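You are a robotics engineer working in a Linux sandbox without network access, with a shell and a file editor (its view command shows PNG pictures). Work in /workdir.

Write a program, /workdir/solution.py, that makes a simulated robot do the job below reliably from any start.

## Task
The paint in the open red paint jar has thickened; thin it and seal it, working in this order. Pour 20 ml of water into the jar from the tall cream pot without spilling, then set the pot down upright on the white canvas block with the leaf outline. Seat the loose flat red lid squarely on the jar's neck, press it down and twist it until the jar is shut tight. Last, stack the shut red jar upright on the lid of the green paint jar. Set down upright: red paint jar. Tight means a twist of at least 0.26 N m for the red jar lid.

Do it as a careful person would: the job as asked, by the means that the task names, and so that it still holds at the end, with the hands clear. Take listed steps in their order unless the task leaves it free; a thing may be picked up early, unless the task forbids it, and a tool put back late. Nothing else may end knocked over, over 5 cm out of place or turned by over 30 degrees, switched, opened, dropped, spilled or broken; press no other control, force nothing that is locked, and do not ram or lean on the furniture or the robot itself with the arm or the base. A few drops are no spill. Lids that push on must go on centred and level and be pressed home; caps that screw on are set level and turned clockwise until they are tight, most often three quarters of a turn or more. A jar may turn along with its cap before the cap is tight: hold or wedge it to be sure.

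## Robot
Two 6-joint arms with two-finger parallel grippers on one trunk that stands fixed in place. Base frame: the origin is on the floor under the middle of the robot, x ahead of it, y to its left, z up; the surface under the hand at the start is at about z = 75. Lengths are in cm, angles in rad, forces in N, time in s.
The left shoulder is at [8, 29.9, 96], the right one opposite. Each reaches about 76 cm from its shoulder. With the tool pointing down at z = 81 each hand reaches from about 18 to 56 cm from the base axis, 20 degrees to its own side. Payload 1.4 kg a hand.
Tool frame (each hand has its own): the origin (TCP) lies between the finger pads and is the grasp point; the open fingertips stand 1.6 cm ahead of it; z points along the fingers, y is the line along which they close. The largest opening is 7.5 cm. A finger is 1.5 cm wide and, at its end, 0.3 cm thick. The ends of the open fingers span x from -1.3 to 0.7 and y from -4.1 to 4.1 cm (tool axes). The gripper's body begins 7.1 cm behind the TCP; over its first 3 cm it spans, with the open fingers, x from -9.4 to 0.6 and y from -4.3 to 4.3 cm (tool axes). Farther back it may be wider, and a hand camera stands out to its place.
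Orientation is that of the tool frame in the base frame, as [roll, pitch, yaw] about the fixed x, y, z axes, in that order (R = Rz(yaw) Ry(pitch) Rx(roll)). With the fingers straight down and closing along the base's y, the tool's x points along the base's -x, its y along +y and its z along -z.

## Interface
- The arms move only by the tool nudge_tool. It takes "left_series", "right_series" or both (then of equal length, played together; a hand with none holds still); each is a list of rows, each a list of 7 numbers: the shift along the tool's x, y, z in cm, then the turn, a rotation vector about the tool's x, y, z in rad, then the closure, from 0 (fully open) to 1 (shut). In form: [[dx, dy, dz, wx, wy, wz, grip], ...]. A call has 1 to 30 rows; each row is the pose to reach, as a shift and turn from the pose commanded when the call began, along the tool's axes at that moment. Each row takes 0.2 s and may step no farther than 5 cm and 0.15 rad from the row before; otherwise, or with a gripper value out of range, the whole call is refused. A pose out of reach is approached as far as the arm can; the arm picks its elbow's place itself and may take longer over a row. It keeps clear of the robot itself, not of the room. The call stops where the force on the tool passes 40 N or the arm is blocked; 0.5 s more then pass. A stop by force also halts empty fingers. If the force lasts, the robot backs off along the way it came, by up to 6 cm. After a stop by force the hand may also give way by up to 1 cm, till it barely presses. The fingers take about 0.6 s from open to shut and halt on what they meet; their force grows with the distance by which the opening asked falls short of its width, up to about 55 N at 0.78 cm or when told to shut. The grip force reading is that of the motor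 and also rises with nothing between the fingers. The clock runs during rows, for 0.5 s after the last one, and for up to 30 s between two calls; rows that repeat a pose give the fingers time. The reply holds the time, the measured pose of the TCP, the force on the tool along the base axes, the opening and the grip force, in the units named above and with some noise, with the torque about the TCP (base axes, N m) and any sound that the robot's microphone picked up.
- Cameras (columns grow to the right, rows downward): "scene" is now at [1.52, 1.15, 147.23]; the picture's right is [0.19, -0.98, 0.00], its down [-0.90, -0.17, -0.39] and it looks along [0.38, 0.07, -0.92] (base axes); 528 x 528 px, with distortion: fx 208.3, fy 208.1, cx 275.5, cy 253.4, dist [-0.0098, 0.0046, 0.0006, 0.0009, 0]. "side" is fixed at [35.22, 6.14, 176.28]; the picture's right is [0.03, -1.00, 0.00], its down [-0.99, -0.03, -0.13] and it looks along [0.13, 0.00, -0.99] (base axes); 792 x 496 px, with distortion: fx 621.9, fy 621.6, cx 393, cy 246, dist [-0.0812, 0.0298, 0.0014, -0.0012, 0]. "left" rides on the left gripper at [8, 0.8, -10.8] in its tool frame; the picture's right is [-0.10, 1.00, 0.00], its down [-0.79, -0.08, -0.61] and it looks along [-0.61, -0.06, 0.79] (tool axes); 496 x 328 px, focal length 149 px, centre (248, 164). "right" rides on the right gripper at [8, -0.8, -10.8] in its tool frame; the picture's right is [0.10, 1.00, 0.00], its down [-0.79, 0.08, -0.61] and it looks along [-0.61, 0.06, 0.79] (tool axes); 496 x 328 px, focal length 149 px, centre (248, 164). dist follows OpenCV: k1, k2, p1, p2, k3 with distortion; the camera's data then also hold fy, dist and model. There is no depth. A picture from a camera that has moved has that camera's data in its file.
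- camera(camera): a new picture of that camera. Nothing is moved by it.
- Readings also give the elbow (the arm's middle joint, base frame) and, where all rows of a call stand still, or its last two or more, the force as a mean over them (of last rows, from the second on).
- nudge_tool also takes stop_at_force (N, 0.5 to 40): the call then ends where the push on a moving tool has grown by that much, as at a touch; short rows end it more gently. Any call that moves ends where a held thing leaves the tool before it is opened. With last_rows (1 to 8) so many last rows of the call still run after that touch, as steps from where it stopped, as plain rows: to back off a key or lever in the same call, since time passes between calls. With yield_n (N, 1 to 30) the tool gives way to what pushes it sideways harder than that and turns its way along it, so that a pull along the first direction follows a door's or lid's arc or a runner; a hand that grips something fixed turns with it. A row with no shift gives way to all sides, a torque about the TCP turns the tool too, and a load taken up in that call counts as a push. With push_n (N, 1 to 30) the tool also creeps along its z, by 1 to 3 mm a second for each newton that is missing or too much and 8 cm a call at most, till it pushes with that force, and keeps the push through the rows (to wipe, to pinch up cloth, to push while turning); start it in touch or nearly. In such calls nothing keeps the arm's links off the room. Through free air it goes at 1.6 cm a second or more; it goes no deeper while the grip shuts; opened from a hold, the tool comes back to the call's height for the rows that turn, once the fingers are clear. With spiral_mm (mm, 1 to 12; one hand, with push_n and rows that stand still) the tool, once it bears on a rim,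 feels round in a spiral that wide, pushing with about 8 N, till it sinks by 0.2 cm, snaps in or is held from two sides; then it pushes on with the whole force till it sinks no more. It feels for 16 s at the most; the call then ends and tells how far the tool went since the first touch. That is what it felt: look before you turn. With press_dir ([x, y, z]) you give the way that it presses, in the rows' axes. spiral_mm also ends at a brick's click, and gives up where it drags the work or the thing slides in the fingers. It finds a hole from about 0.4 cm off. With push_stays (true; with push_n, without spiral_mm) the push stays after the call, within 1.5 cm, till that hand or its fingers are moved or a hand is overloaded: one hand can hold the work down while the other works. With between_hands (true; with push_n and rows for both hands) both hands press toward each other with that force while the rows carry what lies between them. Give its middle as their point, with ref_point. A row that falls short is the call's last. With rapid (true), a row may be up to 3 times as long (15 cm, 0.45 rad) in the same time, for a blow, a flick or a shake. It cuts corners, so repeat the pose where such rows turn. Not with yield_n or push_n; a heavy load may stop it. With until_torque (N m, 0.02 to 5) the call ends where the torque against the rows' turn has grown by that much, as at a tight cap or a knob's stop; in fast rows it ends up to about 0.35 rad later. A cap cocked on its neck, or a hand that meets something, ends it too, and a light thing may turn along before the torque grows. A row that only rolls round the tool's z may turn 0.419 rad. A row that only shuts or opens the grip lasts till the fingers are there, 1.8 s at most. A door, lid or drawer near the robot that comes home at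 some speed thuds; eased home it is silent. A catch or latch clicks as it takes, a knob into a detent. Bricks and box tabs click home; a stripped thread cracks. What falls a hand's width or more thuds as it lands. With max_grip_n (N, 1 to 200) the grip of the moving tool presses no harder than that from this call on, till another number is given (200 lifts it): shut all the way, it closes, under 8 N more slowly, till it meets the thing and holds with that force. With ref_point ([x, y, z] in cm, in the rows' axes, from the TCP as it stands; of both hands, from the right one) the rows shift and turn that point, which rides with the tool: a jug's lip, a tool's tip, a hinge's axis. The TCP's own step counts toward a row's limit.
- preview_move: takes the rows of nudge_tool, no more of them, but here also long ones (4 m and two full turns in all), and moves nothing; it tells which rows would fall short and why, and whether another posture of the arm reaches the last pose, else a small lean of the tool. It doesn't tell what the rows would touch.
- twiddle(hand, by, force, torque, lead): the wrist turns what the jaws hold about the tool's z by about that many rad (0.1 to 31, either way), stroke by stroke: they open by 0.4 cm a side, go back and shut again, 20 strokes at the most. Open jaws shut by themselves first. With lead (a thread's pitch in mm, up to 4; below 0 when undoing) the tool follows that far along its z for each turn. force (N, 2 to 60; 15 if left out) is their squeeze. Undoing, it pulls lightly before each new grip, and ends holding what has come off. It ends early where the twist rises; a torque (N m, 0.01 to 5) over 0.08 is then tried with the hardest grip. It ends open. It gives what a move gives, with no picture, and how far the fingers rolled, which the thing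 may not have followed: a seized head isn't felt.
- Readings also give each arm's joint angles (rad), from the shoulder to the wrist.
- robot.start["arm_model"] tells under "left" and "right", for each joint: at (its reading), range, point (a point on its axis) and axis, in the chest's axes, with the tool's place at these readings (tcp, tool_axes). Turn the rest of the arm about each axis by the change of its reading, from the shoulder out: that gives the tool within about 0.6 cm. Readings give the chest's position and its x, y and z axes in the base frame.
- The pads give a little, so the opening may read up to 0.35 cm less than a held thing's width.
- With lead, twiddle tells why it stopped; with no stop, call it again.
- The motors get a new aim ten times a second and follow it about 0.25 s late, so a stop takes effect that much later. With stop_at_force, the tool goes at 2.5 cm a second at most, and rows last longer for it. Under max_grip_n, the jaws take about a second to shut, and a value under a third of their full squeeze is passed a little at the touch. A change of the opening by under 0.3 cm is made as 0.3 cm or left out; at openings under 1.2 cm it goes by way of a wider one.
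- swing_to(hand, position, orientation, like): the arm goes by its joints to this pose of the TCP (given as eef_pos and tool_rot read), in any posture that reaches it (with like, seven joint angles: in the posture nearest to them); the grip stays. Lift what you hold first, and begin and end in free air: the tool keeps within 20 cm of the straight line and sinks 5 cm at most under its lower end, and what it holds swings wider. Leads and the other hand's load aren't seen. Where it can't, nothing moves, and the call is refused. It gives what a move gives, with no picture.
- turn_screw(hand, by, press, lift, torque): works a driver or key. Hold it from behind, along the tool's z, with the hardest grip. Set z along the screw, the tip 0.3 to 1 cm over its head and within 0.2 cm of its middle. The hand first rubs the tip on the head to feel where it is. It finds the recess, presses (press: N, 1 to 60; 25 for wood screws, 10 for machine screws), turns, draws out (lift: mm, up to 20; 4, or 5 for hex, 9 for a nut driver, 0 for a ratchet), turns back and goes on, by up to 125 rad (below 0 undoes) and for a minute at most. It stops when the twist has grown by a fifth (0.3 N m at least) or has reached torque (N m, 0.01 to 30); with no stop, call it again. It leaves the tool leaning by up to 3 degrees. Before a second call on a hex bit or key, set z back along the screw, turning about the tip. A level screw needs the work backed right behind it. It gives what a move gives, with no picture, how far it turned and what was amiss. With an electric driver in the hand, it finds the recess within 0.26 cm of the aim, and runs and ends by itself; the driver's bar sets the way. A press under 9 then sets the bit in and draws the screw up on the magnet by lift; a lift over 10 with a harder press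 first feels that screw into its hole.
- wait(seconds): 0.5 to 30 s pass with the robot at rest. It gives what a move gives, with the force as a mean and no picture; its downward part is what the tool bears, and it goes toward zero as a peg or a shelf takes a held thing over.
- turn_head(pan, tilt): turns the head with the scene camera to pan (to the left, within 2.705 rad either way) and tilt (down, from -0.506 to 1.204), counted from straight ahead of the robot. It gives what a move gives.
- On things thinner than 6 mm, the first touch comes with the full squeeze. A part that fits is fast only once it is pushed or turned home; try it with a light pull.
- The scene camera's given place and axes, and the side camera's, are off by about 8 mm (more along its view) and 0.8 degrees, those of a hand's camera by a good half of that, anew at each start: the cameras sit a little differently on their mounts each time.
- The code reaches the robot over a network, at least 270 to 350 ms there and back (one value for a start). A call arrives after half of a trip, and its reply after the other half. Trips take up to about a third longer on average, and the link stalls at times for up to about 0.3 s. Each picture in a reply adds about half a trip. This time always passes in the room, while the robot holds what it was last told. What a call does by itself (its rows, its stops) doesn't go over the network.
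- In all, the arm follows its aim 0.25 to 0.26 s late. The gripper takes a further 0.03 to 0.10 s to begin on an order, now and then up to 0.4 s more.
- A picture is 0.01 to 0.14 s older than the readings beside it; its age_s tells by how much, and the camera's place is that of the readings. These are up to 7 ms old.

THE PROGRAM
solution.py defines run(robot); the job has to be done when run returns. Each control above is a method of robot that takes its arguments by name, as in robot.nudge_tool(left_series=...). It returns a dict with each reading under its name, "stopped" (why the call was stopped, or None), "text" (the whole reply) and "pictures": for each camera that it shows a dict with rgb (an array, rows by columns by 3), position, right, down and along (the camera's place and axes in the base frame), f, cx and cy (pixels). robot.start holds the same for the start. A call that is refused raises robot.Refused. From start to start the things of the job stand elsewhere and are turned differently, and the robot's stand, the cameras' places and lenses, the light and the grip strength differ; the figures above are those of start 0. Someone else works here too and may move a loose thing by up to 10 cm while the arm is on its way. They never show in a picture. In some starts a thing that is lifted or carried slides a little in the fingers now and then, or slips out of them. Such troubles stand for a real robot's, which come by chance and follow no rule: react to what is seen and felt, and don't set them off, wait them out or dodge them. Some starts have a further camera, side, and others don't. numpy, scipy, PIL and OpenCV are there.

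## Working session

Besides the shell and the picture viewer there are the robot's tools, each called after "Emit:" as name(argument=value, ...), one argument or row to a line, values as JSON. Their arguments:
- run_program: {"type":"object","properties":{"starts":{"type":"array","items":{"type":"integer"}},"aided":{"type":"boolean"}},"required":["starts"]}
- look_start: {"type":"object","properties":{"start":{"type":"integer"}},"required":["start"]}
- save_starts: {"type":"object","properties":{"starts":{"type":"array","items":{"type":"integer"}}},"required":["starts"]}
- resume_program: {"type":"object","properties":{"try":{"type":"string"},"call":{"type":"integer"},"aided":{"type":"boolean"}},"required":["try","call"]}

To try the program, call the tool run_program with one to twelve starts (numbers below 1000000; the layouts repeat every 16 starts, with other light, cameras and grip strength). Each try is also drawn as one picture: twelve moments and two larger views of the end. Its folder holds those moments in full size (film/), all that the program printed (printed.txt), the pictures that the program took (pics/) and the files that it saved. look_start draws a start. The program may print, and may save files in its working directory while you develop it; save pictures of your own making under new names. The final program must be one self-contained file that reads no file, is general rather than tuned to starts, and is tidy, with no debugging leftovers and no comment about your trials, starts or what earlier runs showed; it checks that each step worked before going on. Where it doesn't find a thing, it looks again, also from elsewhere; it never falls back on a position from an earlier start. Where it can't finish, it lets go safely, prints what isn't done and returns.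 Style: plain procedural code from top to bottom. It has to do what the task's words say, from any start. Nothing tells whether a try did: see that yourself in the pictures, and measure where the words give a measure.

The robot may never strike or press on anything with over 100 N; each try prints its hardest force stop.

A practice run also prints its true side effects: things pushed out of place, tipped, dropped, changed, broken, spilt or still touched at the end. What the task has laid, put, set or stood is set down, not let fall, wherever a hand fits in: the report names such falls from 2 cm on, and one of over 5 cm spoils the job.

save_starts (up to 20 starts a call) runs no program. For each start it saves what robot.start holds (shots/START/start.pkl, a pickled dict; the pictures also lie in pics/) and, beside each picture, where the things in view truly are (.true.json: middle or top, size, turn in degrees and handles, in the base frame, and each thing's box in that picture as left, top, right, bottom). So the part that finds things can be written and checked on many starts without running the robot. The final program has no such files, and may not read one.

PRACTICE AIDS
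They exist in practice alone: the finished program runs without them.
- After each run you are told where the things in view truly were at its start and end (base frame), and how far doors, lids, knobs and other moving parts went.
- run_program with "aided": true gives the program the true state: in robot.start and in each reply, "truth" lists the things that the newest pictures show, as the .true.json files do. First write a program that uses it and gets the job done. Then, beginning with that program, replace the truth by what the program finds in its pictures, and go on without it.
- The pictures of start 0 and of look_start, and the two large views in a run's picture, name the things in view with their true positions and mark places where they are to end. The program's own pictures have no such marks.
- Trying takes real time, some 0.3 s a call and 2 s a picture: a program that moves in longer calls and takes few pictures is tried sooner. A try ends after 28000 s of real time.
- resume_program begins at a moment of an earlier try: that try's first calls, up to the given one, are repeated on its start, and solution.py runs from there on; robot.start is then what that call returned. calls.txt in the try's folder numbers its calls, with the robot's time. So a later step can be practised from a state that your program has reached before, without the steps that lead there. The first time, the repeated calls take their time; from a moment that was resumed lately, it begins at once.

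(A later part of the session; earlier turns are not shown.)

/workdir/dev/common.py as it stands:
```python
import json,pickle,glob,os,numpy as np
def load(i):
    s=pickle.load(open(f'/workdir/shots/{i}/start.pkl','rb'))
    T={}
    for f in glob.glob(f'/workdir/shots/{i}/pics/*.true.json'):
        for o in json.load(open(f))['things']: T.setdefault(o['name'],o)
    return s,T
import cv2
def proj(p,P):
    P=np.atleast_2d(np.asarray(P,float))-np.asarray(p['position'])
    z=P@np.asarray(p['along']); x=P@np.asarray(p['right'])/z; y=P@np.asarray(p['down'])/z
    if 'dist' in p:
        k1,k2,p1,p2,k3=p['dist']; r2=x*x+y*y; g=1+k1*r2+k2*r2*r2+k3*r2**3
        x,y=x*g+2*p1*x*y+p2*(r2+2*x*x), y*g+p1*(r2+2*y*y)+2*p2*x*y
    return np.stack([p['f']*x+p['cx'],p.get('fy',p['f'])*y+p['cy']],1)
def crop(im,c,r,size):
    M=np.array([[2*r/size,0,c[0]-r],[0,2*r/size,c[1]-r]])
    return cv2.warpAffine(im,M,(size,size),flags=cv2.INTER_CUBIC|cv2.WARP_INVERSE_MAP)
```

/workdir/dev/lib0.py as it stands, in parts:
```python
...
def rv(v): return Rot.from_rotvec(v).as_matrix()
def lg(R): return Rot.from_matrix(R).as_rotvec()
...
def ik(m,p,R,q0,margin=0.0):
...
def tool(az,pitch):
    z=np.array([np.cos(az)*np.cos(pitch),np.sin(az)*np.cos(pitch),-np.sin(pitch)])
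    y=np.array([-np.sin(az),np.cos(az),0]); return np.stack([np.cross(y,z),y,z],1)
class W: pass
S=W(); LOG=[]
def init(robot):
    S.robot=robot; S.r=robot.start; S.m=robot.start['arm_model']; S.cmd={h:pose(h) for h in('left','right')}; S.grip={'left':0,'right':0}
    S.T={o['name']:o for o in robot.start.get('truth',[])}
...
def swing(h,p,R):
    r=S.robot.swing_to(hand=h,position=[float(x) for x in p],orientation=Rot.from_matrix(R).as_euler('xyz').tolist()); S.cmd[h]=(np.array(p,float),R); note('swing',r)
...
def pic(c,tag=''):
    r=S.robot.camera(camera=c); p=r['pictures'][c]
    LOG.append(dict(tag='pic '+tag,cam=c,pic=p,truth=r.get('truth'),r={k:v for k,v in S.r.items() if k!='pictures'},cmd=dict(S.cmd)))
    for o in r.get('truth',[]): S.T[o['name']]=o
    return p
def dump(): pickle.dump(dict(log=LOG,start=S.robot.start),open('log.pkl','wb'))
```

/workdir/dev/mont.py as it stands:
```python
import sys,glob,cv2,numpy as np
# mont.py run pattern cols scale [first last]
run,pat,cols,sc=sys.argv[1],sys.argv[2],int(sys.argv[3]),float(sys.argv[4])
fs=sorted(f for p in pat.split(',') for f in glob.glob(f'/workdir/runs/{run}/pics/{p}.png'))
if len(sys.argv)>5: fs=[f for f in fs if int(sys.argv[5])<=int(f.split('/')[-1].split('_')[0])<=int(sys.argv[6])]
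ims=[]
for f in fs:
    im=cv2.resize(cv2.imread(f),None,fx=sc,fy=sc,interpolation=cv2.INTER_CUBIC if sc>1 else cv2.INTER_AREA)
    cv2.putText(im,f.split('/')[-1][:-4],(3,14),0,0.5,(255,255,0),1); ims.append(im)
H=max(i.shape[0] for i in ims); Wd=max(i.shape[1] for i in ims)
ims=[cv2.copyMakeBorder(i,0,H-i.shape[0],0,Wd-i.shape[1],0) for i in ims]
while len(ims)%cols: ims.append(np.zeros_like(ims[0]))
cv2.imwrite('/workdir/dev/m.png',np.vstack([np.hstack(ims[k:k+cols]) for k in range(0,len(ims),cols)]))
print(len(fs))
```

Emit:
run_program(
  starts=[0],
  aided=true,
)

```text
start 0: the program crashed; ended at 24 s after 20 calls; force stops 0; side effects: none; picture: runs/004_start0/film.png
truly, at the start (base frame, cm): brush pot middle [50.1, 9.2, 80.0], turned -2.0 degrees; red paint jar middle [53.0, 31.9, 78.0], turned -171.0 degrees; leaf canvas block middle [42.8, -15.1, 75.8], turned 84.0 degrees; green paint jar middle [63.0, 11.8, 78.0], turned -45.0 degrees; red jar lid middle [42.0, 19.8, 75.7], turned -180.0 degrees; juice cup middle [73.6, -16.0, 79.9], turned 180.0 degrees; water bottle middle [83.2, -25.6, 89.4], turned 158.0 degrees
truly, at the end (base frame, cm): brush pot middle [50.1, 9.2, 80.0], turned -2.0 degrees; red paint jar middle [53.0, 31.9, 78.0], turned -171.0 degrees; leaf canvas block middle [42.8, -15.1, 75.8], turned 84.0 degrees; green paint jar middle [63.0, 11.8, 78.0], turned -45.0 degrees; red jar lid middle [42.0, 19.8, 75.7], turned -180.0 degrees; green jar lid middle [63.0, 11.8, 80.6], turned -45.0 degrees
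Traceback (most recent call last):
  File "solution.py", line 72, in run
    swing('right',pot+[0,0,16]-4*u,tool(a,d(65))); pic('right')
    ~~~~~^^^^^^^^^^^^^^^^^^^^^^^^^^^^^^^^^^^^^^^^
  File "solution.py", line 39, in swing
    r=S.robot.swing_to(hand=h,position=[float(x) for x in p],orientation=Rot.from_matrix(R).as_euler('xyz').tolist()); S.cmd[h]=(np.array(p,float),R); note('swing',r)
Refused: it found no way there; nothing moved
```

```bash
cd /workdir/dev; cat ../runs/004_start0/printed.txt; python3 mont.py 004_start0 '*left,*right' 3 1.2 1 100
```

```text
Traceback (most recent call last):
  File "solution.py", line 72, in run
    swing('right',pot+[0,0,16]-4*u,tool(a,d(65))); pic('right')
    ~~~~~^^^^^^^^^^^^^^^^^^^^^^^^^^^^^^^^^^^^^^^^
  File "solution.py", line 39, in swing
    r=S.robot.swing_to(hand=h,position=[float(x) for x in p],orientation=Rot.from_matrix(R).as_euler('xyz').tolist()); S.cmd[h]=(np.array(p,float),R); note('swing',r)
Refused: it found no way there; nothing moved
7
```

View /workdir/dev/m.png

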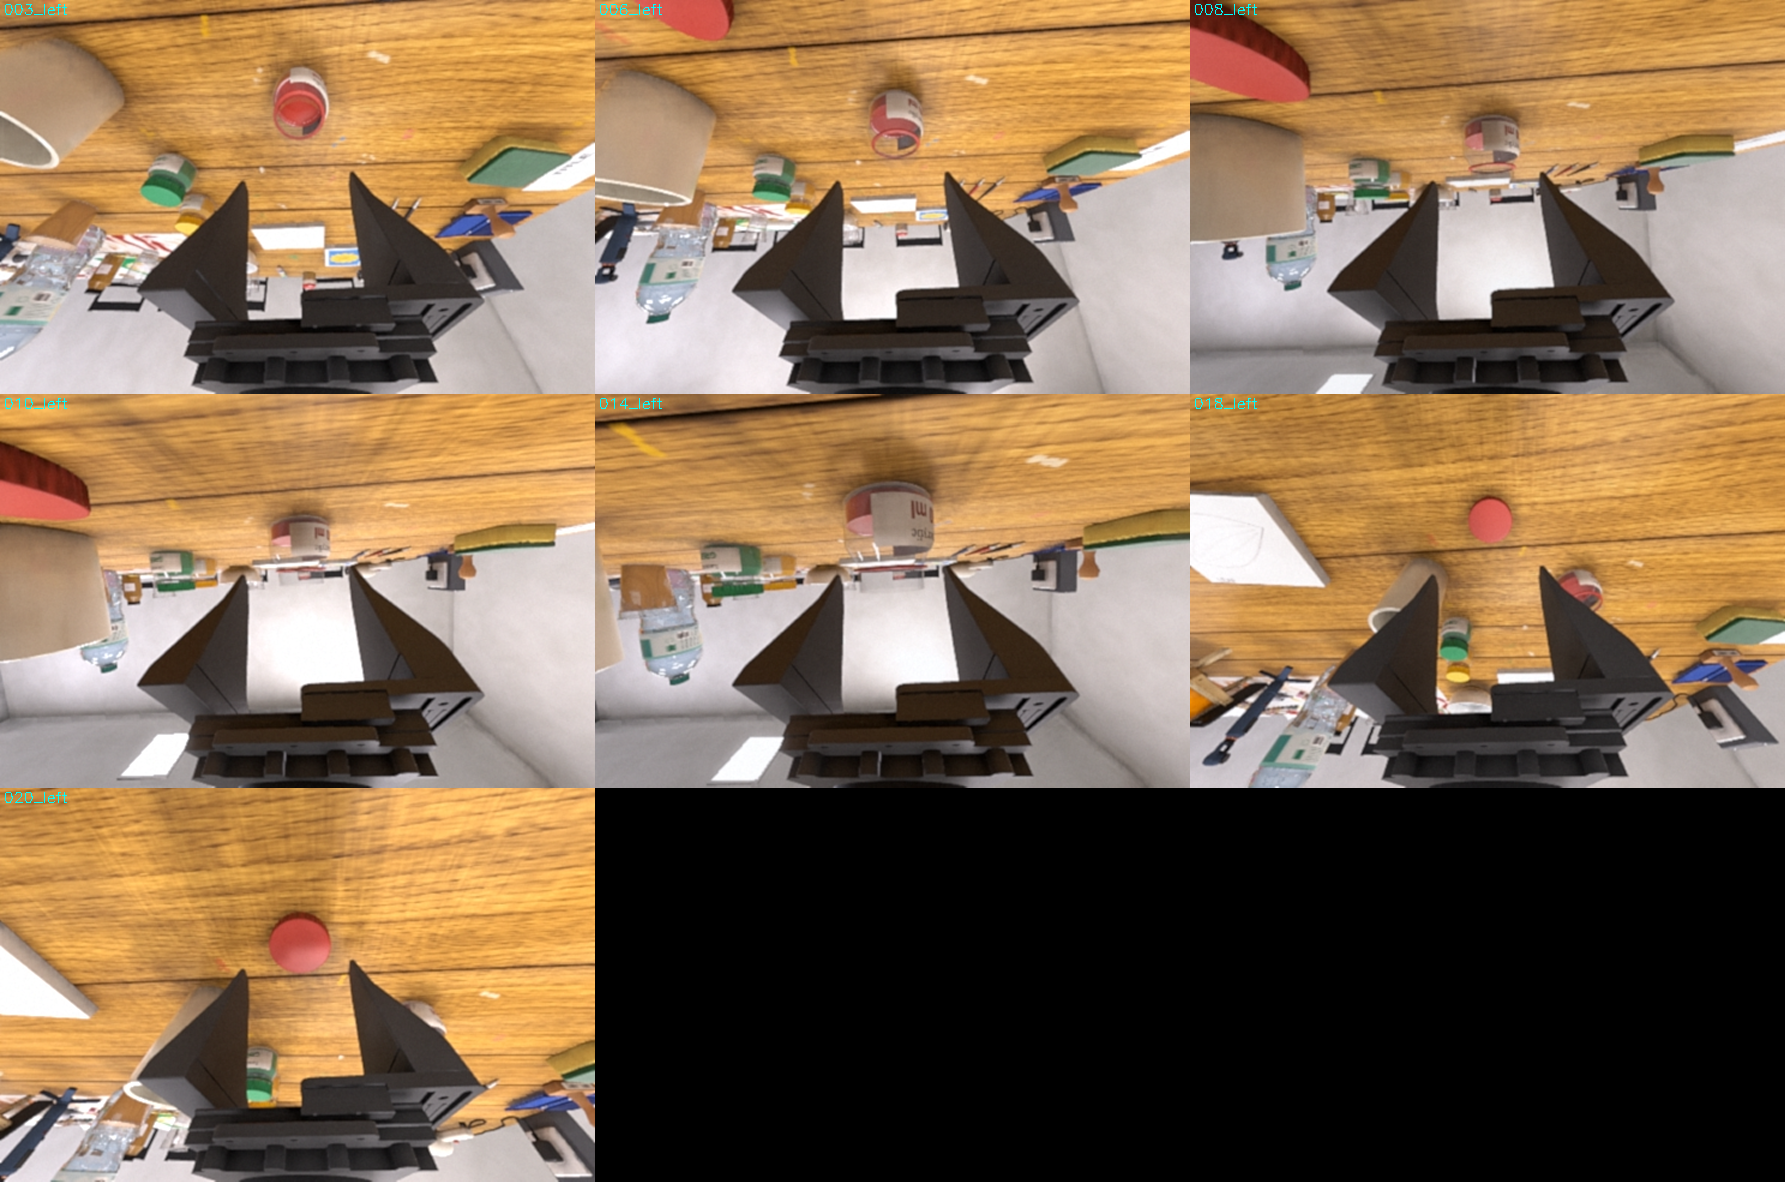

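```bash
cd /workdir/dev; python3 -c "
from common import *
ims=[]
for n,c,r in [('003',(250,86),45),('006',(251,103),45),('008',(252,120),45),('014',(245,118),60),('010',(250,125),45),('020',(250,129),45)]:
    im=cv2.imread(f'../runs/004_start0/pics/{n}_left.png'); ims.append(crop(im,c,r,500)[::-1,::-1])
cv2.imwrite('m.png',np.vstack([np.hstack(ims[:3]),np.hstack(ims[3:])]))
for n,o,zs in [('003',(53,31.9),(75,81)),('006',(53,31.9),(75,81)),('008',(53,31.9),(75,81)),('014',(53,31.9),(75,81)),('018',(42,19.8),(76.4,)),('020',(42,19.8),(76.4,))]:
    p=json.load(open(f'../runs/004_start0/pics/{n}_left.json')); print(n,p['position'],[proj(p,[*o,z])[0].round(1) for z in zs])
"
```

```text
003 [43.31, 32.12, 97.96] [array([248.4,  93.2]), array([249.1, 113.9])]
006 [35.92, 31.78, 91.19] [array([249.3, 107.2]), array([251.4, 142.3])]
008 [33.06, 31.77, 83.22] [array([249.6, 123. ]), array([252.7, 165.5])]
014 [39.49, 32.1, 79.56] [array([245.3, 113.4]), array([250.3, 179.4])]
018 [33.79, 20.85, 98.71] [array([245.8, 116.4])]
020 [34.09, 20.68, 90.93] [array([246.5, 138.7])]
```

View /workdir/dev/m.png

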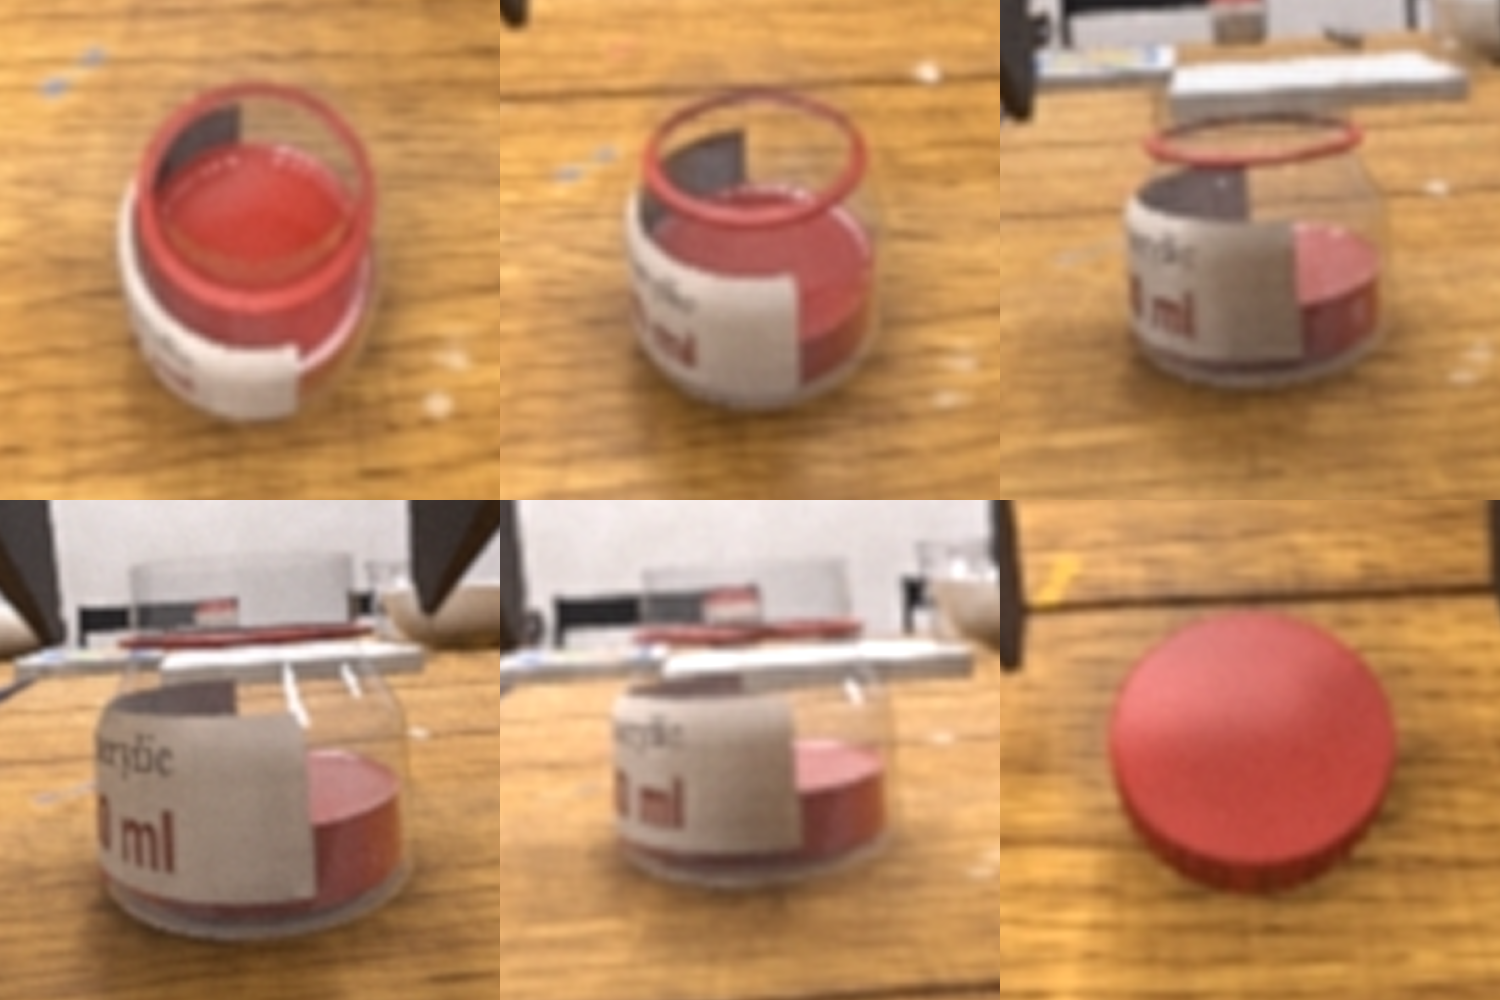

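```bash
cd /workdir/dev; cat > e3.py <<'E'
def run(robot):
    init(robot); d=np.radians; rng=np.random.default_rng(1)
    park={'left':([24,42,100],tool(0.3,d(80))),'right':([24,-42,100],tool(-0.3,d(80)))}
    for h in park: swing(h,*park[h])
    pic('scene'); pic('side')
    for h,sg in(('left',1),('right',-1)):
        n=0
        while n<26:
            p=np.array([rng.uniform(36,58),sg*rng.uniform(-10,25),rng.uniform(89,95)])
            a=np.arctan2(p[1]-sg*30,p[0]-6)
            R=tool(a+rng.uniform(-.5,.5),d(rng.uniform(48,95)))
            if n%3==2: R=R@rv([0,0,rng.uniform(-1.1,1.1)])
            q,e=ik(S.m[h],p,R,[0,.5,0,1.6,.8,1.57,0],0.1)
            if e>0.05: continue
            try: swing(h,p,R)
            except robot.Refused as x: print(x); continue
            n+=1; pic(h)
        swing(h,*park[h])
    dump()
E
cat lib0.py e3.py > ../solution.py
```

```text
(no output)
```

Emit:
run_program(
  starts=[0,5,6],
  aided=true,
)

```text
start 0: the program ran to its end; ended at 112 s after 110 calls; force stops 0; side effects: none; picture: runs/005_start0/film.png
truly, at the start (base frame, cm): brush pot middle [50.1, 9.2, 80.0], turned -2.0 degrees; red paint jar middle [53.0, 31.9, 78.0], turned -171.0 degrees; leaf canvas block middle [42.8, -15.1, 75.8], turned 84.0 degrees; green paint jar middle [63.0, 11.8, 78.0], turned -45.0 degrees; red jar lid middle [42.0, 19.8, 75.7], turned -180.0 degrees; juice cup middle [73.6, -16.0, 79.9], turned 180.0 degrees; water bottle middle [83.2, -25.6, 89.4], turned 158.0 degrees
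truly, at the end (base frame, cm): brush pot middle [50.1, 9.2, 80.0], turned -2.0 degrees; red paint jar middle [53.0, 31.9, 78.0], turned -171.0 degrees; leaf canvas block middle [42.8, -15.1, 75.8], turned 84.0 degrees; green paint jar middle [63.0, 11.8, 78.0], turned -45.0 degrees; red jar lid middle [42.0, 19.8, 75.7], turned -180.0 degrees
truly, parts that move: bottle side tripod leg turns from 0 (shut) to 72 (open) degrees: -0 at the start, -0 to -0 on the way, -0 at the end; camera swivel turns from -90 (shut) to 90 (open) degrees: -0 at the start, -0 to -0 on the way, -0 at the end; camera head turns from -30 (shut) to 30 (open) degrees: -0 at the start, -0 to -0 on the way, -0 at the end

start 5: the program ran to its end; ended at 108 s after 110 calls; force stops 0; side effects: none; picture: runs/005_start5/film.png
truly, at the start (base frame, cm): brush pot middle [43.2, -9.7, 80.0], turned 160.0 degrees; red paint jar middle [46.5, 13.8, 78.0], turned -79.0 degrees; leaf canvas block middle [49.4, -25.4, 75.8], turned -2.0 degrees; green paint jar middle [67.8, -3.0, 78.0], turned -45.0 degrees; red jar lid middle [46.8, 5.0, 75.7], turned 180.0 degrees; green jar lid middle [67.8, -3.0, 80.6], turned -45.0 degrees
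truly, at the end (base frame, cm): brush pot middle [43.2, -9.7, 80.0], turned 160.0 degrees; red paint jar middle [46.5, 13.8, 78.0], turned -79.0 degrees; leaf canvas block middle [49.4, -25.4, 75.8], turned -2.0 degrees; green paint jar middle [67.8, -3.0, 78.0], turned -45.0 degrees; sponge middle [58.0, 52.0, 76.6]
truly, parts that move: bottle side tripod leg turns from 0 (shut) to 72 (open) degrees: -0 at the start, -0 to -0 on the way, -0 at the end; camera swivel turns from -90 (shut) to 90 (open) degrees: -0 at the start, -0 to -0 on the way, -0 at the end; camera head turns from -30 (shut) to 30 (open) degrees: -0 at the start, -0 to -0 on the way, -0 at the end

start 6: the program ran to its end; ended at 101 s after 110 calls; force stops 0; side effects: none; picture: runs/005_start6/film.png
truly, at the start (base frame, cm): brush pot middle [41.8, 7.5, 80.0], turned -167.0 degrees; red paint jar middle [49.6, 34.4, 78.0], turned 130.0 degrees; leaf canvas block middle [46.1, -13.1, 75.8], turned 37.0 degrees; green paint jar middle [58.0, 12.2, 78.0], turned -45.0 degrees; red jar lid middle [37.0, 20.2, 75.7], turned -180.0 degrees; juice cup middle [68.6, -21.0, 79.9], turned 180.0 degrees; water bottle middle [78.2, -30.6, 89.4], turned 158.0 degrees; green jar lid middle [58.0, 12.2, 80.6], turned -45.0 degrees; green bottle cap middle [78.2, -30.6, 103.3], turned 158.0 degrees; bottle side tripod leg middle [77.2, -48.8, 76.3], turned to -0.0 degrees (shut 0.0, open 72.0)
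truly, at the end (base frame, cm): brush pot middle [41.8, 7.5, 80.0], turned -167.0 degrees; red paint jar middle [49.6, 34.4, 78.0], turned 130.0 degrees; leaf canvas block middle [46.1, -13.1, 75.8], turned 37.0 degrees; green paint jar middle [58.0, 12.2, 78.0], turned -45.0 degrees; red jar lid middle [37.0, 20.2, 75.7], turned -180.0 degrees; sponge middle [58.0, 57.0, 76.6]
truly, parts that move: bottle side tripod leg turns from 0 (shut) to 72 (open) degrees: -0 at the start, -0 to -0 on the way, -0 at the end; camera swivel turns from -90 (shut) to 90 (open) degrees: -0 at the start, -0 to -0 on the way, -0 at the end; camera head turns from -30 (shut) to 30 (open) degrees: -0 at the start, -0 to -0 on the way, -0 at the end
```

```bash
cd /workdir/dev; cat > o1.py <<'E'
from common import *
D=pickle.load(open('../runs/005_start6/log.pkl','rb'))
P=[e for e in D['log'] if 'pic' in e]
res=0.2
X,Y=np.meshgrid(np.arange(85,15,-res),np.arange(55,-45,-res),indexing='ij')
G=np.stack([X,Y,0*X+75],-1).reshape(-1,3)
ims=[]
for e in [P[0],P[1],P[2],P[3],P[30],P[31]]:
    p=e['pic']; uv=proj(p,G).reshape(*X.shape,2).astype(np.float32)
    z=((G-p['position'])@p['along']).reshape(X.shape); uv[z<1]=-1
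    ims.append(cv2.remap(p['rgb'],uv[...,0],uv[...,1],cv2.INTER_LINEAR))
cv2.imwrite('m.png',np.vstack([np.hstack(ims[:3]),np.hstack(ims[3:])])[:,:,::-1])
E
python3 o1.py
```

```text
(no output)
```

View /workdir/dev/m.png

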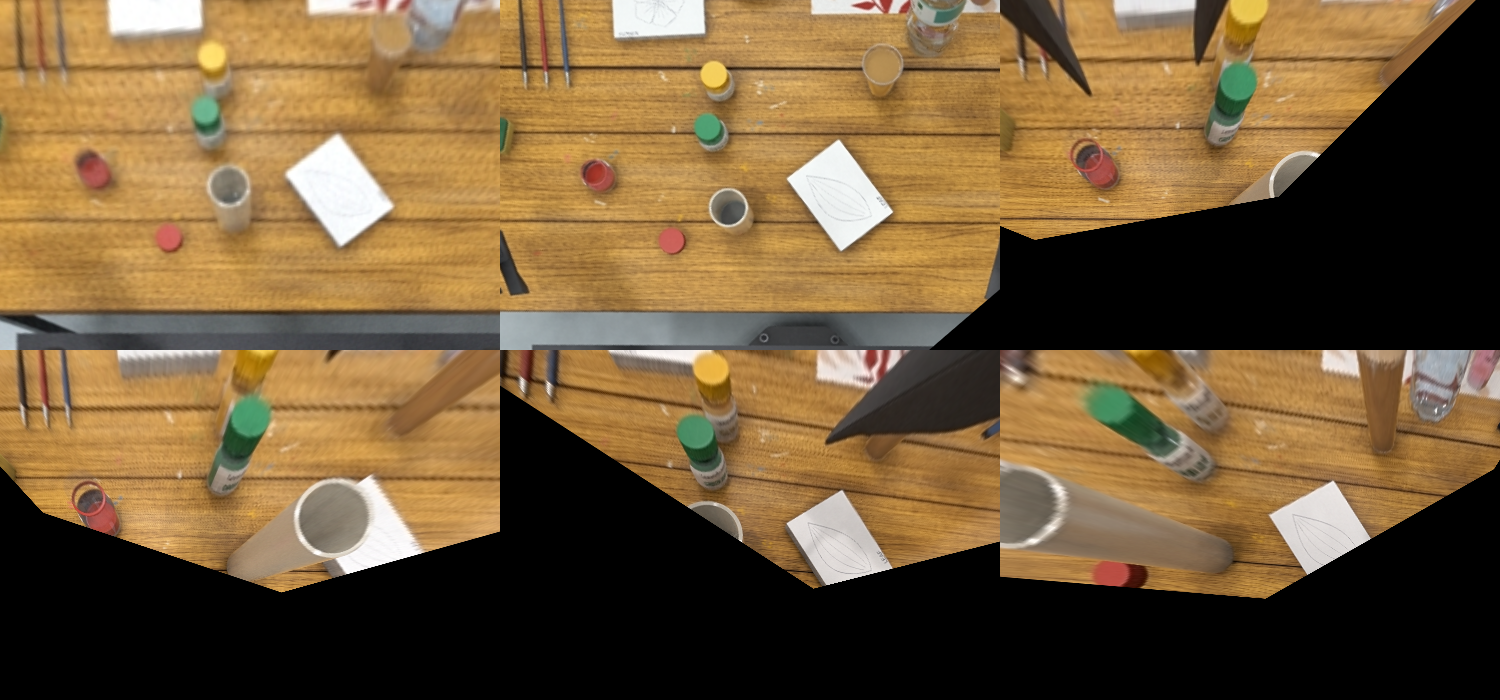

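```bash
cd /workdir/dev; cat > ba.py <<'E'
from common import *
from lib0 import rv,lg,Rot,fk
import sys,time
from scipy.optimize import least_squares
from scipy.sparse import lil_matrix
def camR(p): return np.stack([p['right'],p['down'],p['along']],1)
def undist(p,uv):
    K=np.array([[p['f'],0,p['cx']],[0,p.get('fy',p['f']),p['cy']],[0,0,1]])
    n=cv2.undistortPoints(np.asarray(uv,float).reshape(-1,1,2),K,np.array(p.get('dist',np.zeros(5)))).reshape(-1,2)
    return np.c_[n,np.ones(len(n))]
def wood(rgb):
    f=cv2.GaussianBlur(rgb,(0,0),1.5).astype(np.float32)+1
    r,g,b=f[...,0],f[...,1],f[...,2]
    return (b/r<0.55)&(g/r>0.5)&(g/r<0.88)&(r>50)
sift=cv2.SIFT_create(3000,contrastThreshold=0.02,edgeThreshold=20)
def feats(p,res=0.12):
    X,Y=np.meshgrid(np.arange(95,15,-res),np.arange(65,-55,-res),indexing='ij')
    G=np.stack([X,Y,0*X+75],-1).reshape(-1,3)
    uv=proj(p,G).reshape(*X.shape,2).astype(np.float32)
    d=G-p['position']; z=(d@p['along']).reshape(X.shape); uv[z<1]=-1
    g=cv2.remap(cv2.cvtColor(p['rgb'],cv2.COLOR_RGB2GRAY),uv[...,0],uv[...,1],cv2.INTER_CUBIC)
    m=cv2.remap(cv2.erode(wood(p['rgb']).astype(np.uint8),np.ones((5,5)),borderValue=0),uv[...,0],uv[...,1],cv2.INTER_NEAREST)
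    m[(-d[:,2]/np.linalg.norm(d,axis=1)).reshape(X.shape)<0.35]=0
    k,ds=sift.detectAndCompute(g,m)
    if not k: return np.zeros((0,2)),np.zeros((0,2)),None
    k=np.array([a.pt for a in k])-0.25; W=np.c_[95-k[:,1]*res,65-k[:,0]*res,np.full(len(k),75)]
    return W[:,:2],proj(p,W),ds
def match(a,b):
    if len(a[0])<10 or len(b[0])<10: return None
    mask=(np.linalg.norm(a[0][:,None]-b[0][None],axis=2)<9).astype(np.uint8)
    ms=[m[0] for m in cv2.BFMatcher().knnMatch(a[2],b[2],2,mask=mask) if len(m)==2 and m[0].distance<0.8*m[1].distance]
    if len(ms)<12: return None
    i=np.array([m.queryIdx for m in ms]); j=np.array([m.trainIdx for m in ms])
    H,inl=cv2.findHomography(a[0][i],b[0][j],cv2.RANSAC,0.25)
    if H is None or inl.sum()<12: return None
    inl=inl[:,0]>0
    return a[1][i[inl]],b[1][j[inl]]
if __name__=='__main__':
    run=sys.argv[1]
    D=pickle.load(open(f'../runs/{run}/log.pkl','rb'))
    P=[e for e in D['log'] if 'pic' in e][1:]
    t=time.time(); F=[feats(e['pic']) for e in P]; print([len(f[0]) for f in F],time.time()-t)
    M={}
    for i in range(len(P)):
        for j in range(i):
            m=match(F[i],F[j])
            if m is not None: M[i,j]=m
    print(len(M),[sum(len(m[0]) for k,m in M.items() if i in k) for i in range(len(P))],time.time()-t)
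    pickle.dump(M,open(f'M_{run}.pkl','wb'))
E
for r in 005_start0 005_start5 005_start6; do python3 ba.py $r; done
```

```text
[1929, 1366, 721, 1208, 1109, 1897, 1267, 881, 1404, 575, 1076, 2002, 839, 1634, 1254, 1342, 939, 1568, 987, 586, 1099, 922, 792, 1130, 1574, 783, 1975, 892, 1621, 644, 1171, 2448, 878, 1073, 1013, 1408, 1367, 1097, 1132, 1389, 2386, 990, 911, 1935, 1155, 1722, 1765, 1066, 1755, 893, 1183, 1203, 961] 8.601969480514526
1254 [1684, 1565, 1947, 2074, 2473, 3035, 4416, 1202, 2868, 717, 2746, 4499, 1425, 1563, 2234, 1884, 2838, 4271, 2085, 1873, 3031, 1586, 2663, 2088, 1364, 1931, 2296, 3049, 4347, 2142, 3731, 2458, 1989, 3195, 3637, 3262, 3851, 4708, 2360, 1842, 2232, 1141, 1512, 2502, 2436, 4464, 3905, 2078, 1918, 3626, 4557, 4265, 2631] 86.50215721130371
[2100, 2325, 2040, 2202, 2462, 2302, 2176, 1825, 2354, 1671, 2268, 2189, 1778, 2316, 2157, 2270, 2262, 2258, 2176, 1792, 2407, 2176, 2056, 2142, 2141, 1956, 2297, 406, 428, 406, 300, 1351, 419, 466, 405, 476, 537, 334, 456, 780, 1043, 351, 456, 612, 665, 638, 737, 275, 767, 387, 404, 510, 515] 8.265158653259277
994 [1211, 1103, 1913, 1455, 1927, 1719, 1988, 1247, 2701, 1448, 2387, 2315, 1039, 2505, 1242, 1167, 2515, 2631, 1356, 1778, 2513, 939, 2555, 1517, 1021, 1714, 1424, 1494, 1198, 730, 893, 1828, 648, 1028, 1202, 1274, 1270, 1241, 883, 1370, 1785, 351, 839, 945, 1495, 1586, 1791, 570, 1362, 1078, 1510, 1722, 1521] 95.01080799102783
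[1736, 2308, 1686, 2258, 2210, 2337, 2177, 1657, 2358, 1300, 2199, 2240, 1963, 2383, 2190, 2316, 2360, 2282, 2017, 1453, 2376, 2080, 1689, 2166, 2357, 1849, 2358, 1325, 1893, 2170, 1606, 2109, 1663, 2050, 1723, 2398, 1747, 1706, 2092, 2107, 2189, 1901, 1948, 2016, 2072, 1981, 1987, 1177, 1883, 1590, 1761, 1908, 1407] 10.110323190689087
1282 [2864, 1741, 1812, 2031, 2650, 2616, 3076, 1606, 3280, 1731, 2790, 3729, 1906, 3393, 1490, 1680, 3553, 3753, 1786, 2413, 3307, 1915, 3043, 2566, 1618, 2232, 1678, 2181, 2813, 2945, 2379, 1981, 1942, 2672, 2457, 1903, 2723, 2808, 2150, 1565, 1952, 1428, 1843, 2046, 1778, 2891, 2864, 1311, 1131, 2726, 2955, 2833, 2002] 197.56063389778137
```

```bash
cd /workdir/dev; cat > ba2.py <<'E'
from ba import *
np.set_printoptions(precision=2,suppress=True,linewidth=200)
def toplane(c,R,n,z=75):
    d=n@R.T; return c+d*((z-c[2])/d[:,2])[:,None]
def res(ci,Ri,cj,Rj,ni,nj,fi,fj):
    a=(toplane(ci,Ri,ni)-cj)@Rj; b=(toplane(cj,Rj,nj)-ci)@Ri
    return np.c_[(a[:,:2]/a[:,2:]-nj[:,:2])*fj,(b[:,:2]/b[:,2:]-ni[:,:2])*fi]
def solve(P,M):
    C=[np.array(e['pic']['position'],float) for e in P]; R=[Rot.from_matrix(camR(e['pic'])).as_matrix() for e in P]
    N={k:(undist(P[k[0]]['pic'],m[0][:60]),undist(P[k[1]]['pic'],m[1][:60])) for k,m in M.items() if len(m[0])>=18}
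    n=len(P); C0=[c.copy() for c in C]
    for it in range(9):
        H=np.eye(6*n)*1e-3; g=np.zeros(6*n); al=[]
        for (i,j),(ni,nj) in N.items():
            fi,fj=P[i]['pic']['f'],P[j]['pic']['f']
            def f(x): return res(C[i]+x[:3],rv(x[3:6])@R[i],C[j]+x[6:9],rv(x[9:])@R[j],ni,nj,fi,fj)
            r=f(np.zeros(12)); J=np.stack([(f(1e-5*e)-r)/1e-5 for e in np.eye(12)],-1)
            e=np.linalg.norm(r,axis=1); al.append(e); s=max(0.6,20*0.4**it); w=1/(1+(e/s)**2)
            idx=np.r_[6*i:6*i+6,6*j:6*j+6]; Jw=(J*w[:,None,None]).reshape(-1,12)
            H[np.ix_(idx,idx)]+=Jw.T@J.reshape(-1,12); g[idx]+=Jw.T@r.ravel()
        for i in range(n):
            H[6*i:6*i+3,6*i:6*i+3]+=np.eye(3)*.3; g[6*i:6*i+3]+=.3*(C[i]-C0[i])
        dx=-np.linalg.solve(H,g)
        for i in range(n): C[i]=C[i]+dx[6*i:6*i+3]; R[i]=rv(dx[6*i+3:6*i+6])@R[i]
    print('median px',np.median(np.concatenate(al)))
    return C,R
def blob(p,c,R,W,kind):
    q=dict(p,position=c,right=R[:,0],down=R[:,1],along=R[:,2])
    X,Y=np.meshgrid(np.arange(-5,5,.05),np.arange(-5,5,.05),indexing='ij')
    G=np.stack([X,Y,0*X],-1).reshape(-1,3)+W
    if (W-c)@R[:,2]<3: return
    uv=proj(q,G).reshape(*X.shape,2).astype(np.float32)
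    im=cv2.remap(p['rgb'],uv[...,0],uv[...,1],cv2.INTER_LINEAR).astype(float)+1
    ok=(uv[...,0]>0)&(uv[...,1]>0)&(uv[...,0]<p['rgb'].shape[1])&(uv[...,1]<p['rgb'].shape[0])
    return im*ok[...,None],ok
if __name__=='__main__':
    run=sys.argv[1]
    D=pickle.load(open(f'../runs/{run}/log.pkl','rb')); P=[e for e in D['log'] if 'pic' in e][1:]
    M=pickle.load(open(f'M_{run}.pkl','rb'))
    C,R=solve(P,M); pickle.dump((C,R),open(f'P_{run}.pkl','wb'))
    T={o['name']:o for e in P for o in e['truth']}
    ims=[]
    for name,z in(('red jar lid',76.4),('green jar lid',81.3),('brush pot',85),('red paint jar',79.7)):
        W=np.r_[T[name]['centre'][:2],z]; L=[blob(e['pic'],c,r,W,0) for e,c,r in zip(P,C,R)]; L=[l for l in L if l is not None]
        st=np.stack([np.where(l[1][...,None],l[0],np.nan) for l in L]); im=np.nanmedian(st,0)
        im=cv2.resize(im.astype(np.uint8),None,fx=2,fy=2); cv2.circle(im,(200,200),int(40*{'brush pot':3.5}.get(name,2.55)),(0,0,255),1); ims.append(im)
    cv2.imwrite(f'g_{run}.png',np.hstack(ims)[:,:,::-1])
    for e,c,r in list(zip(P,C,R))[::4]:
        p=e['pic']; print(e['cam'],c-p['position'],np.degrees(lg(r@camR(p).T)),np.array(e['r'].get(e['cam']+'_joint angles',[0])))
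E
for r in 005_start0 005_start5; do python3 ba2.py $r > o_$r.txt & done; wait; python3 ba2.py 005_start6 > o_005_start6.txt; cat o_005*.txt; python3 -c "
import cv2,numpy as np
cv2.imwrite('m.png',np.vstack([cv2.imread(f'g_005_start{i}.png') for i in (0,5,6)]))"
```

```text
median px 0.7128187887206253
side [-0.37 -1.09  1.48] [1.07 0.48 0.27] [0]
left [-0.58 -1.03 -1.26] [-3.92 -2.57  1.23] [ 0.68  0.67  0.    1.23  1.12  1.54 -0.23]
left [-0.61 -0.17 -1.37] [-3.08 -3.78  1.6 ] [ 0.37  0.5   0.    1.5   1.11  1.56 -0.38]
left [ 0.53 -1.71  0.99] [-5.57 -5.97  0.65] [ 0.59  1.08  0.    0.48  1.14  1.31 -0.31]
left [-0.14 -0.67 -0.42] [-2.82 -3.76  0.75] [ 0.33  0.24  0.    1.76  0.75  1.41 -0.37]
left [-0.55 -0.72 -1.28] [-3.79 -2.91  1.4 ] [ 0.61  0.58  0.    1.24  1.23  1.56 -0.19]
left [ 0.58  0.69 -0.33] [-2.26 -4.25  0.88] [0.23 0.87 0.   0.85 0.99 1.63 0.38]
right [-0.07  0.4   0.25] [-1.71  1.07 -1.48] [0.64 0.5  0.   1.48 0.64 1.77 0.35]
right [-0.4  -0.42  0.37] [-2.84  1.76 -1.95] [ 0.64  0.21  0.    1.98  0.45  1.49 -0.94]
right [0.06 0.08 0.1 ] [-1.94  0.79 -1.68] [0.72 0.35 0.   1.82 0.47 1.81 0.41]
right [0.39 0.33 0.56] [-2.44  1.05 -1.61] [0.47 0.48 0.   1.43 1.17 1.6  0.43]
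right [-0.46  0.14  0.07] [-2.46  0.59 -1.58] [ 0.93  0.69  0.    1.22  0.64  1.92 -0.43]
right [0.45 0.63 0.52] [-0.66  1.65 -1.82] [0.17 0.68 0.   1.1  1.   1.7  0.33]
right [-0.02  0.33  0.46] [-1.01  2.48 -2.05] [ 0.3   0.74  0.    1.12  0.72  1.46 -0.2 ]
median px 0.7162294449765952
side [-0.07 -0.04  1.11] [ 0.83 -0.46  1.  ] [0]
left [-0.06 -0.5   0.1 ] [-0.35 -1.57  0.47] [ 0.68  0.67  0.    1.24  1.12  1.54 -0.22]
left [-0.15 -0.1   0.18] [-0.09 -1.44  0.8 ] [ 0.37  0.5   0.    1.5   1.11  1.56 -0.38]
left [ 0.05 -0.24  0.34] [ 0.13 -1.3   0.69] [ 0.59  1.07  0.    0.51  1.11  1.31 -0.31]
left [-0.27 -0.2   0.44] [ 0.16 -1.46  0.66] [ 0.33  0.24  0.    1.77  0.75  1.41 -0.36]
left [-0.03 -0.33  0.18] [-0.12 -1.36  0.69] [ 0.61  0.59  0.    1.25  1.22  1.55 -0.19]
left [0.25 0.25 0.4 ] [ 0.61 -1.08  0.88] [0.23 0.86 0.   0.87 0.98 1.63 0.37]
right [-0.16  0.33 -0.58] [ 3.18  2.18 -3.58] [0.64 0.51 0.   1.47 0.65 1.77 0.35]
right [-0.38 -1.24 -1.22] [ 2.19  4.17 -4.04] [ 0.64  0.21  0.    1.99  0.45  1.5  -0.94]
right [-0.01  0.05 -0.6 ] [ 2.99  2.31 -3.97] [0.72 0.36 0.   1.81 0.48 1.81 0.41]
right [ 0.24  0.45 -0.03] [ 1.03  1.24 -5.84] [0.47 0.49 0.   1.44 1.17 1.61 0.43]
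right [-0.27 -0.68 -1.57] [ 2.92  3.22 -2.72] [ 0.93  0.69  0.    1.22  0.64  1.92 -0.43]
right [ 0.63  0.72 -0.14] [ 3.7   0.77 -4.55] [0.17 0.68 0.   1.1  1.   1.69 0.33]
right [-0.17  0.14 -0.47] [ 3.87  3.01 -4.04] [ 0.3   0.75  0.    1.1   0.73  1.46 -0.2 ]
median px 0.7351384129683358
side [-0.4  -1.27 -0.78] [ 0.44 -0.37  0.63] [0]
left [ 0.31  0.18 -0.16] [1.49 0.44 0.65] [ 0.68  0.68  0.    1.23  1.13  1.54 -0.22]
left [0.36 0.37 0.03] [1.01 0.75 0.98] [ 0.37  0.5   0.    1.5   1.11  1.56 -0.37]
left [ 0.2   0.29 -0.18] [1.49 0.91 0.87] [ 0.59  1.06  0.    0.5   1.12  1.32 -0.31]
left [ 0.14  0.23 -0.01] [0.86 0.97 0.83] [ 0.33  0.24  0.    1.77  0.75  1.41 -0.36]
left [ 0.36  0.36 -0.13] [1.34 0.56 0.95] [ 0.61  0.59  0.    1.25  1.22  1.55 -0.18]
left [-0.    0.72 -0.13] [0.7  1.15 1.  ] [0.23 0.86 0.   0.88 0.96 1.63 0.38]
right [-0.44 -0.65 -0.5 ] [-2.51 -2.    5.15] [0.64 0.5  0.   1.48 0.64 1.77 0.35]
right [0.82 0.27 0.25] [-1.76 -2.56  4.95] [ 0.64  0.21  0.    1.98  0.45  1.49 -0.94]
right [-0.27 -0.81 -0.54] [-2.45 -1.97  4.97] [0.72 0.36 0.   1.81 0.47 1.8  0.41]
right [-0.53 -0.81 -0.52] [-0.3  -1.48  5.57] [0.47 0.49 0.   1.43 1.17 1.6  0.42]
right [0.41 0.   0.17] [-2.99 -1.85  4.88] [ 0.93  0.69  0.    1.22  0.64  1.92 -0.43]
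right [-0.86 -0.41 -0.44] [-1.9  -1.17  5.22] [0.17 0.69 0.   1.08 1.02 1.7  0.34]
right [ 0.16 -0.63 -0.32] [-2.35 -2.53  4.59] [ 0.3   0.75  0.    1.11  0.73  1.45 -0.19]
```

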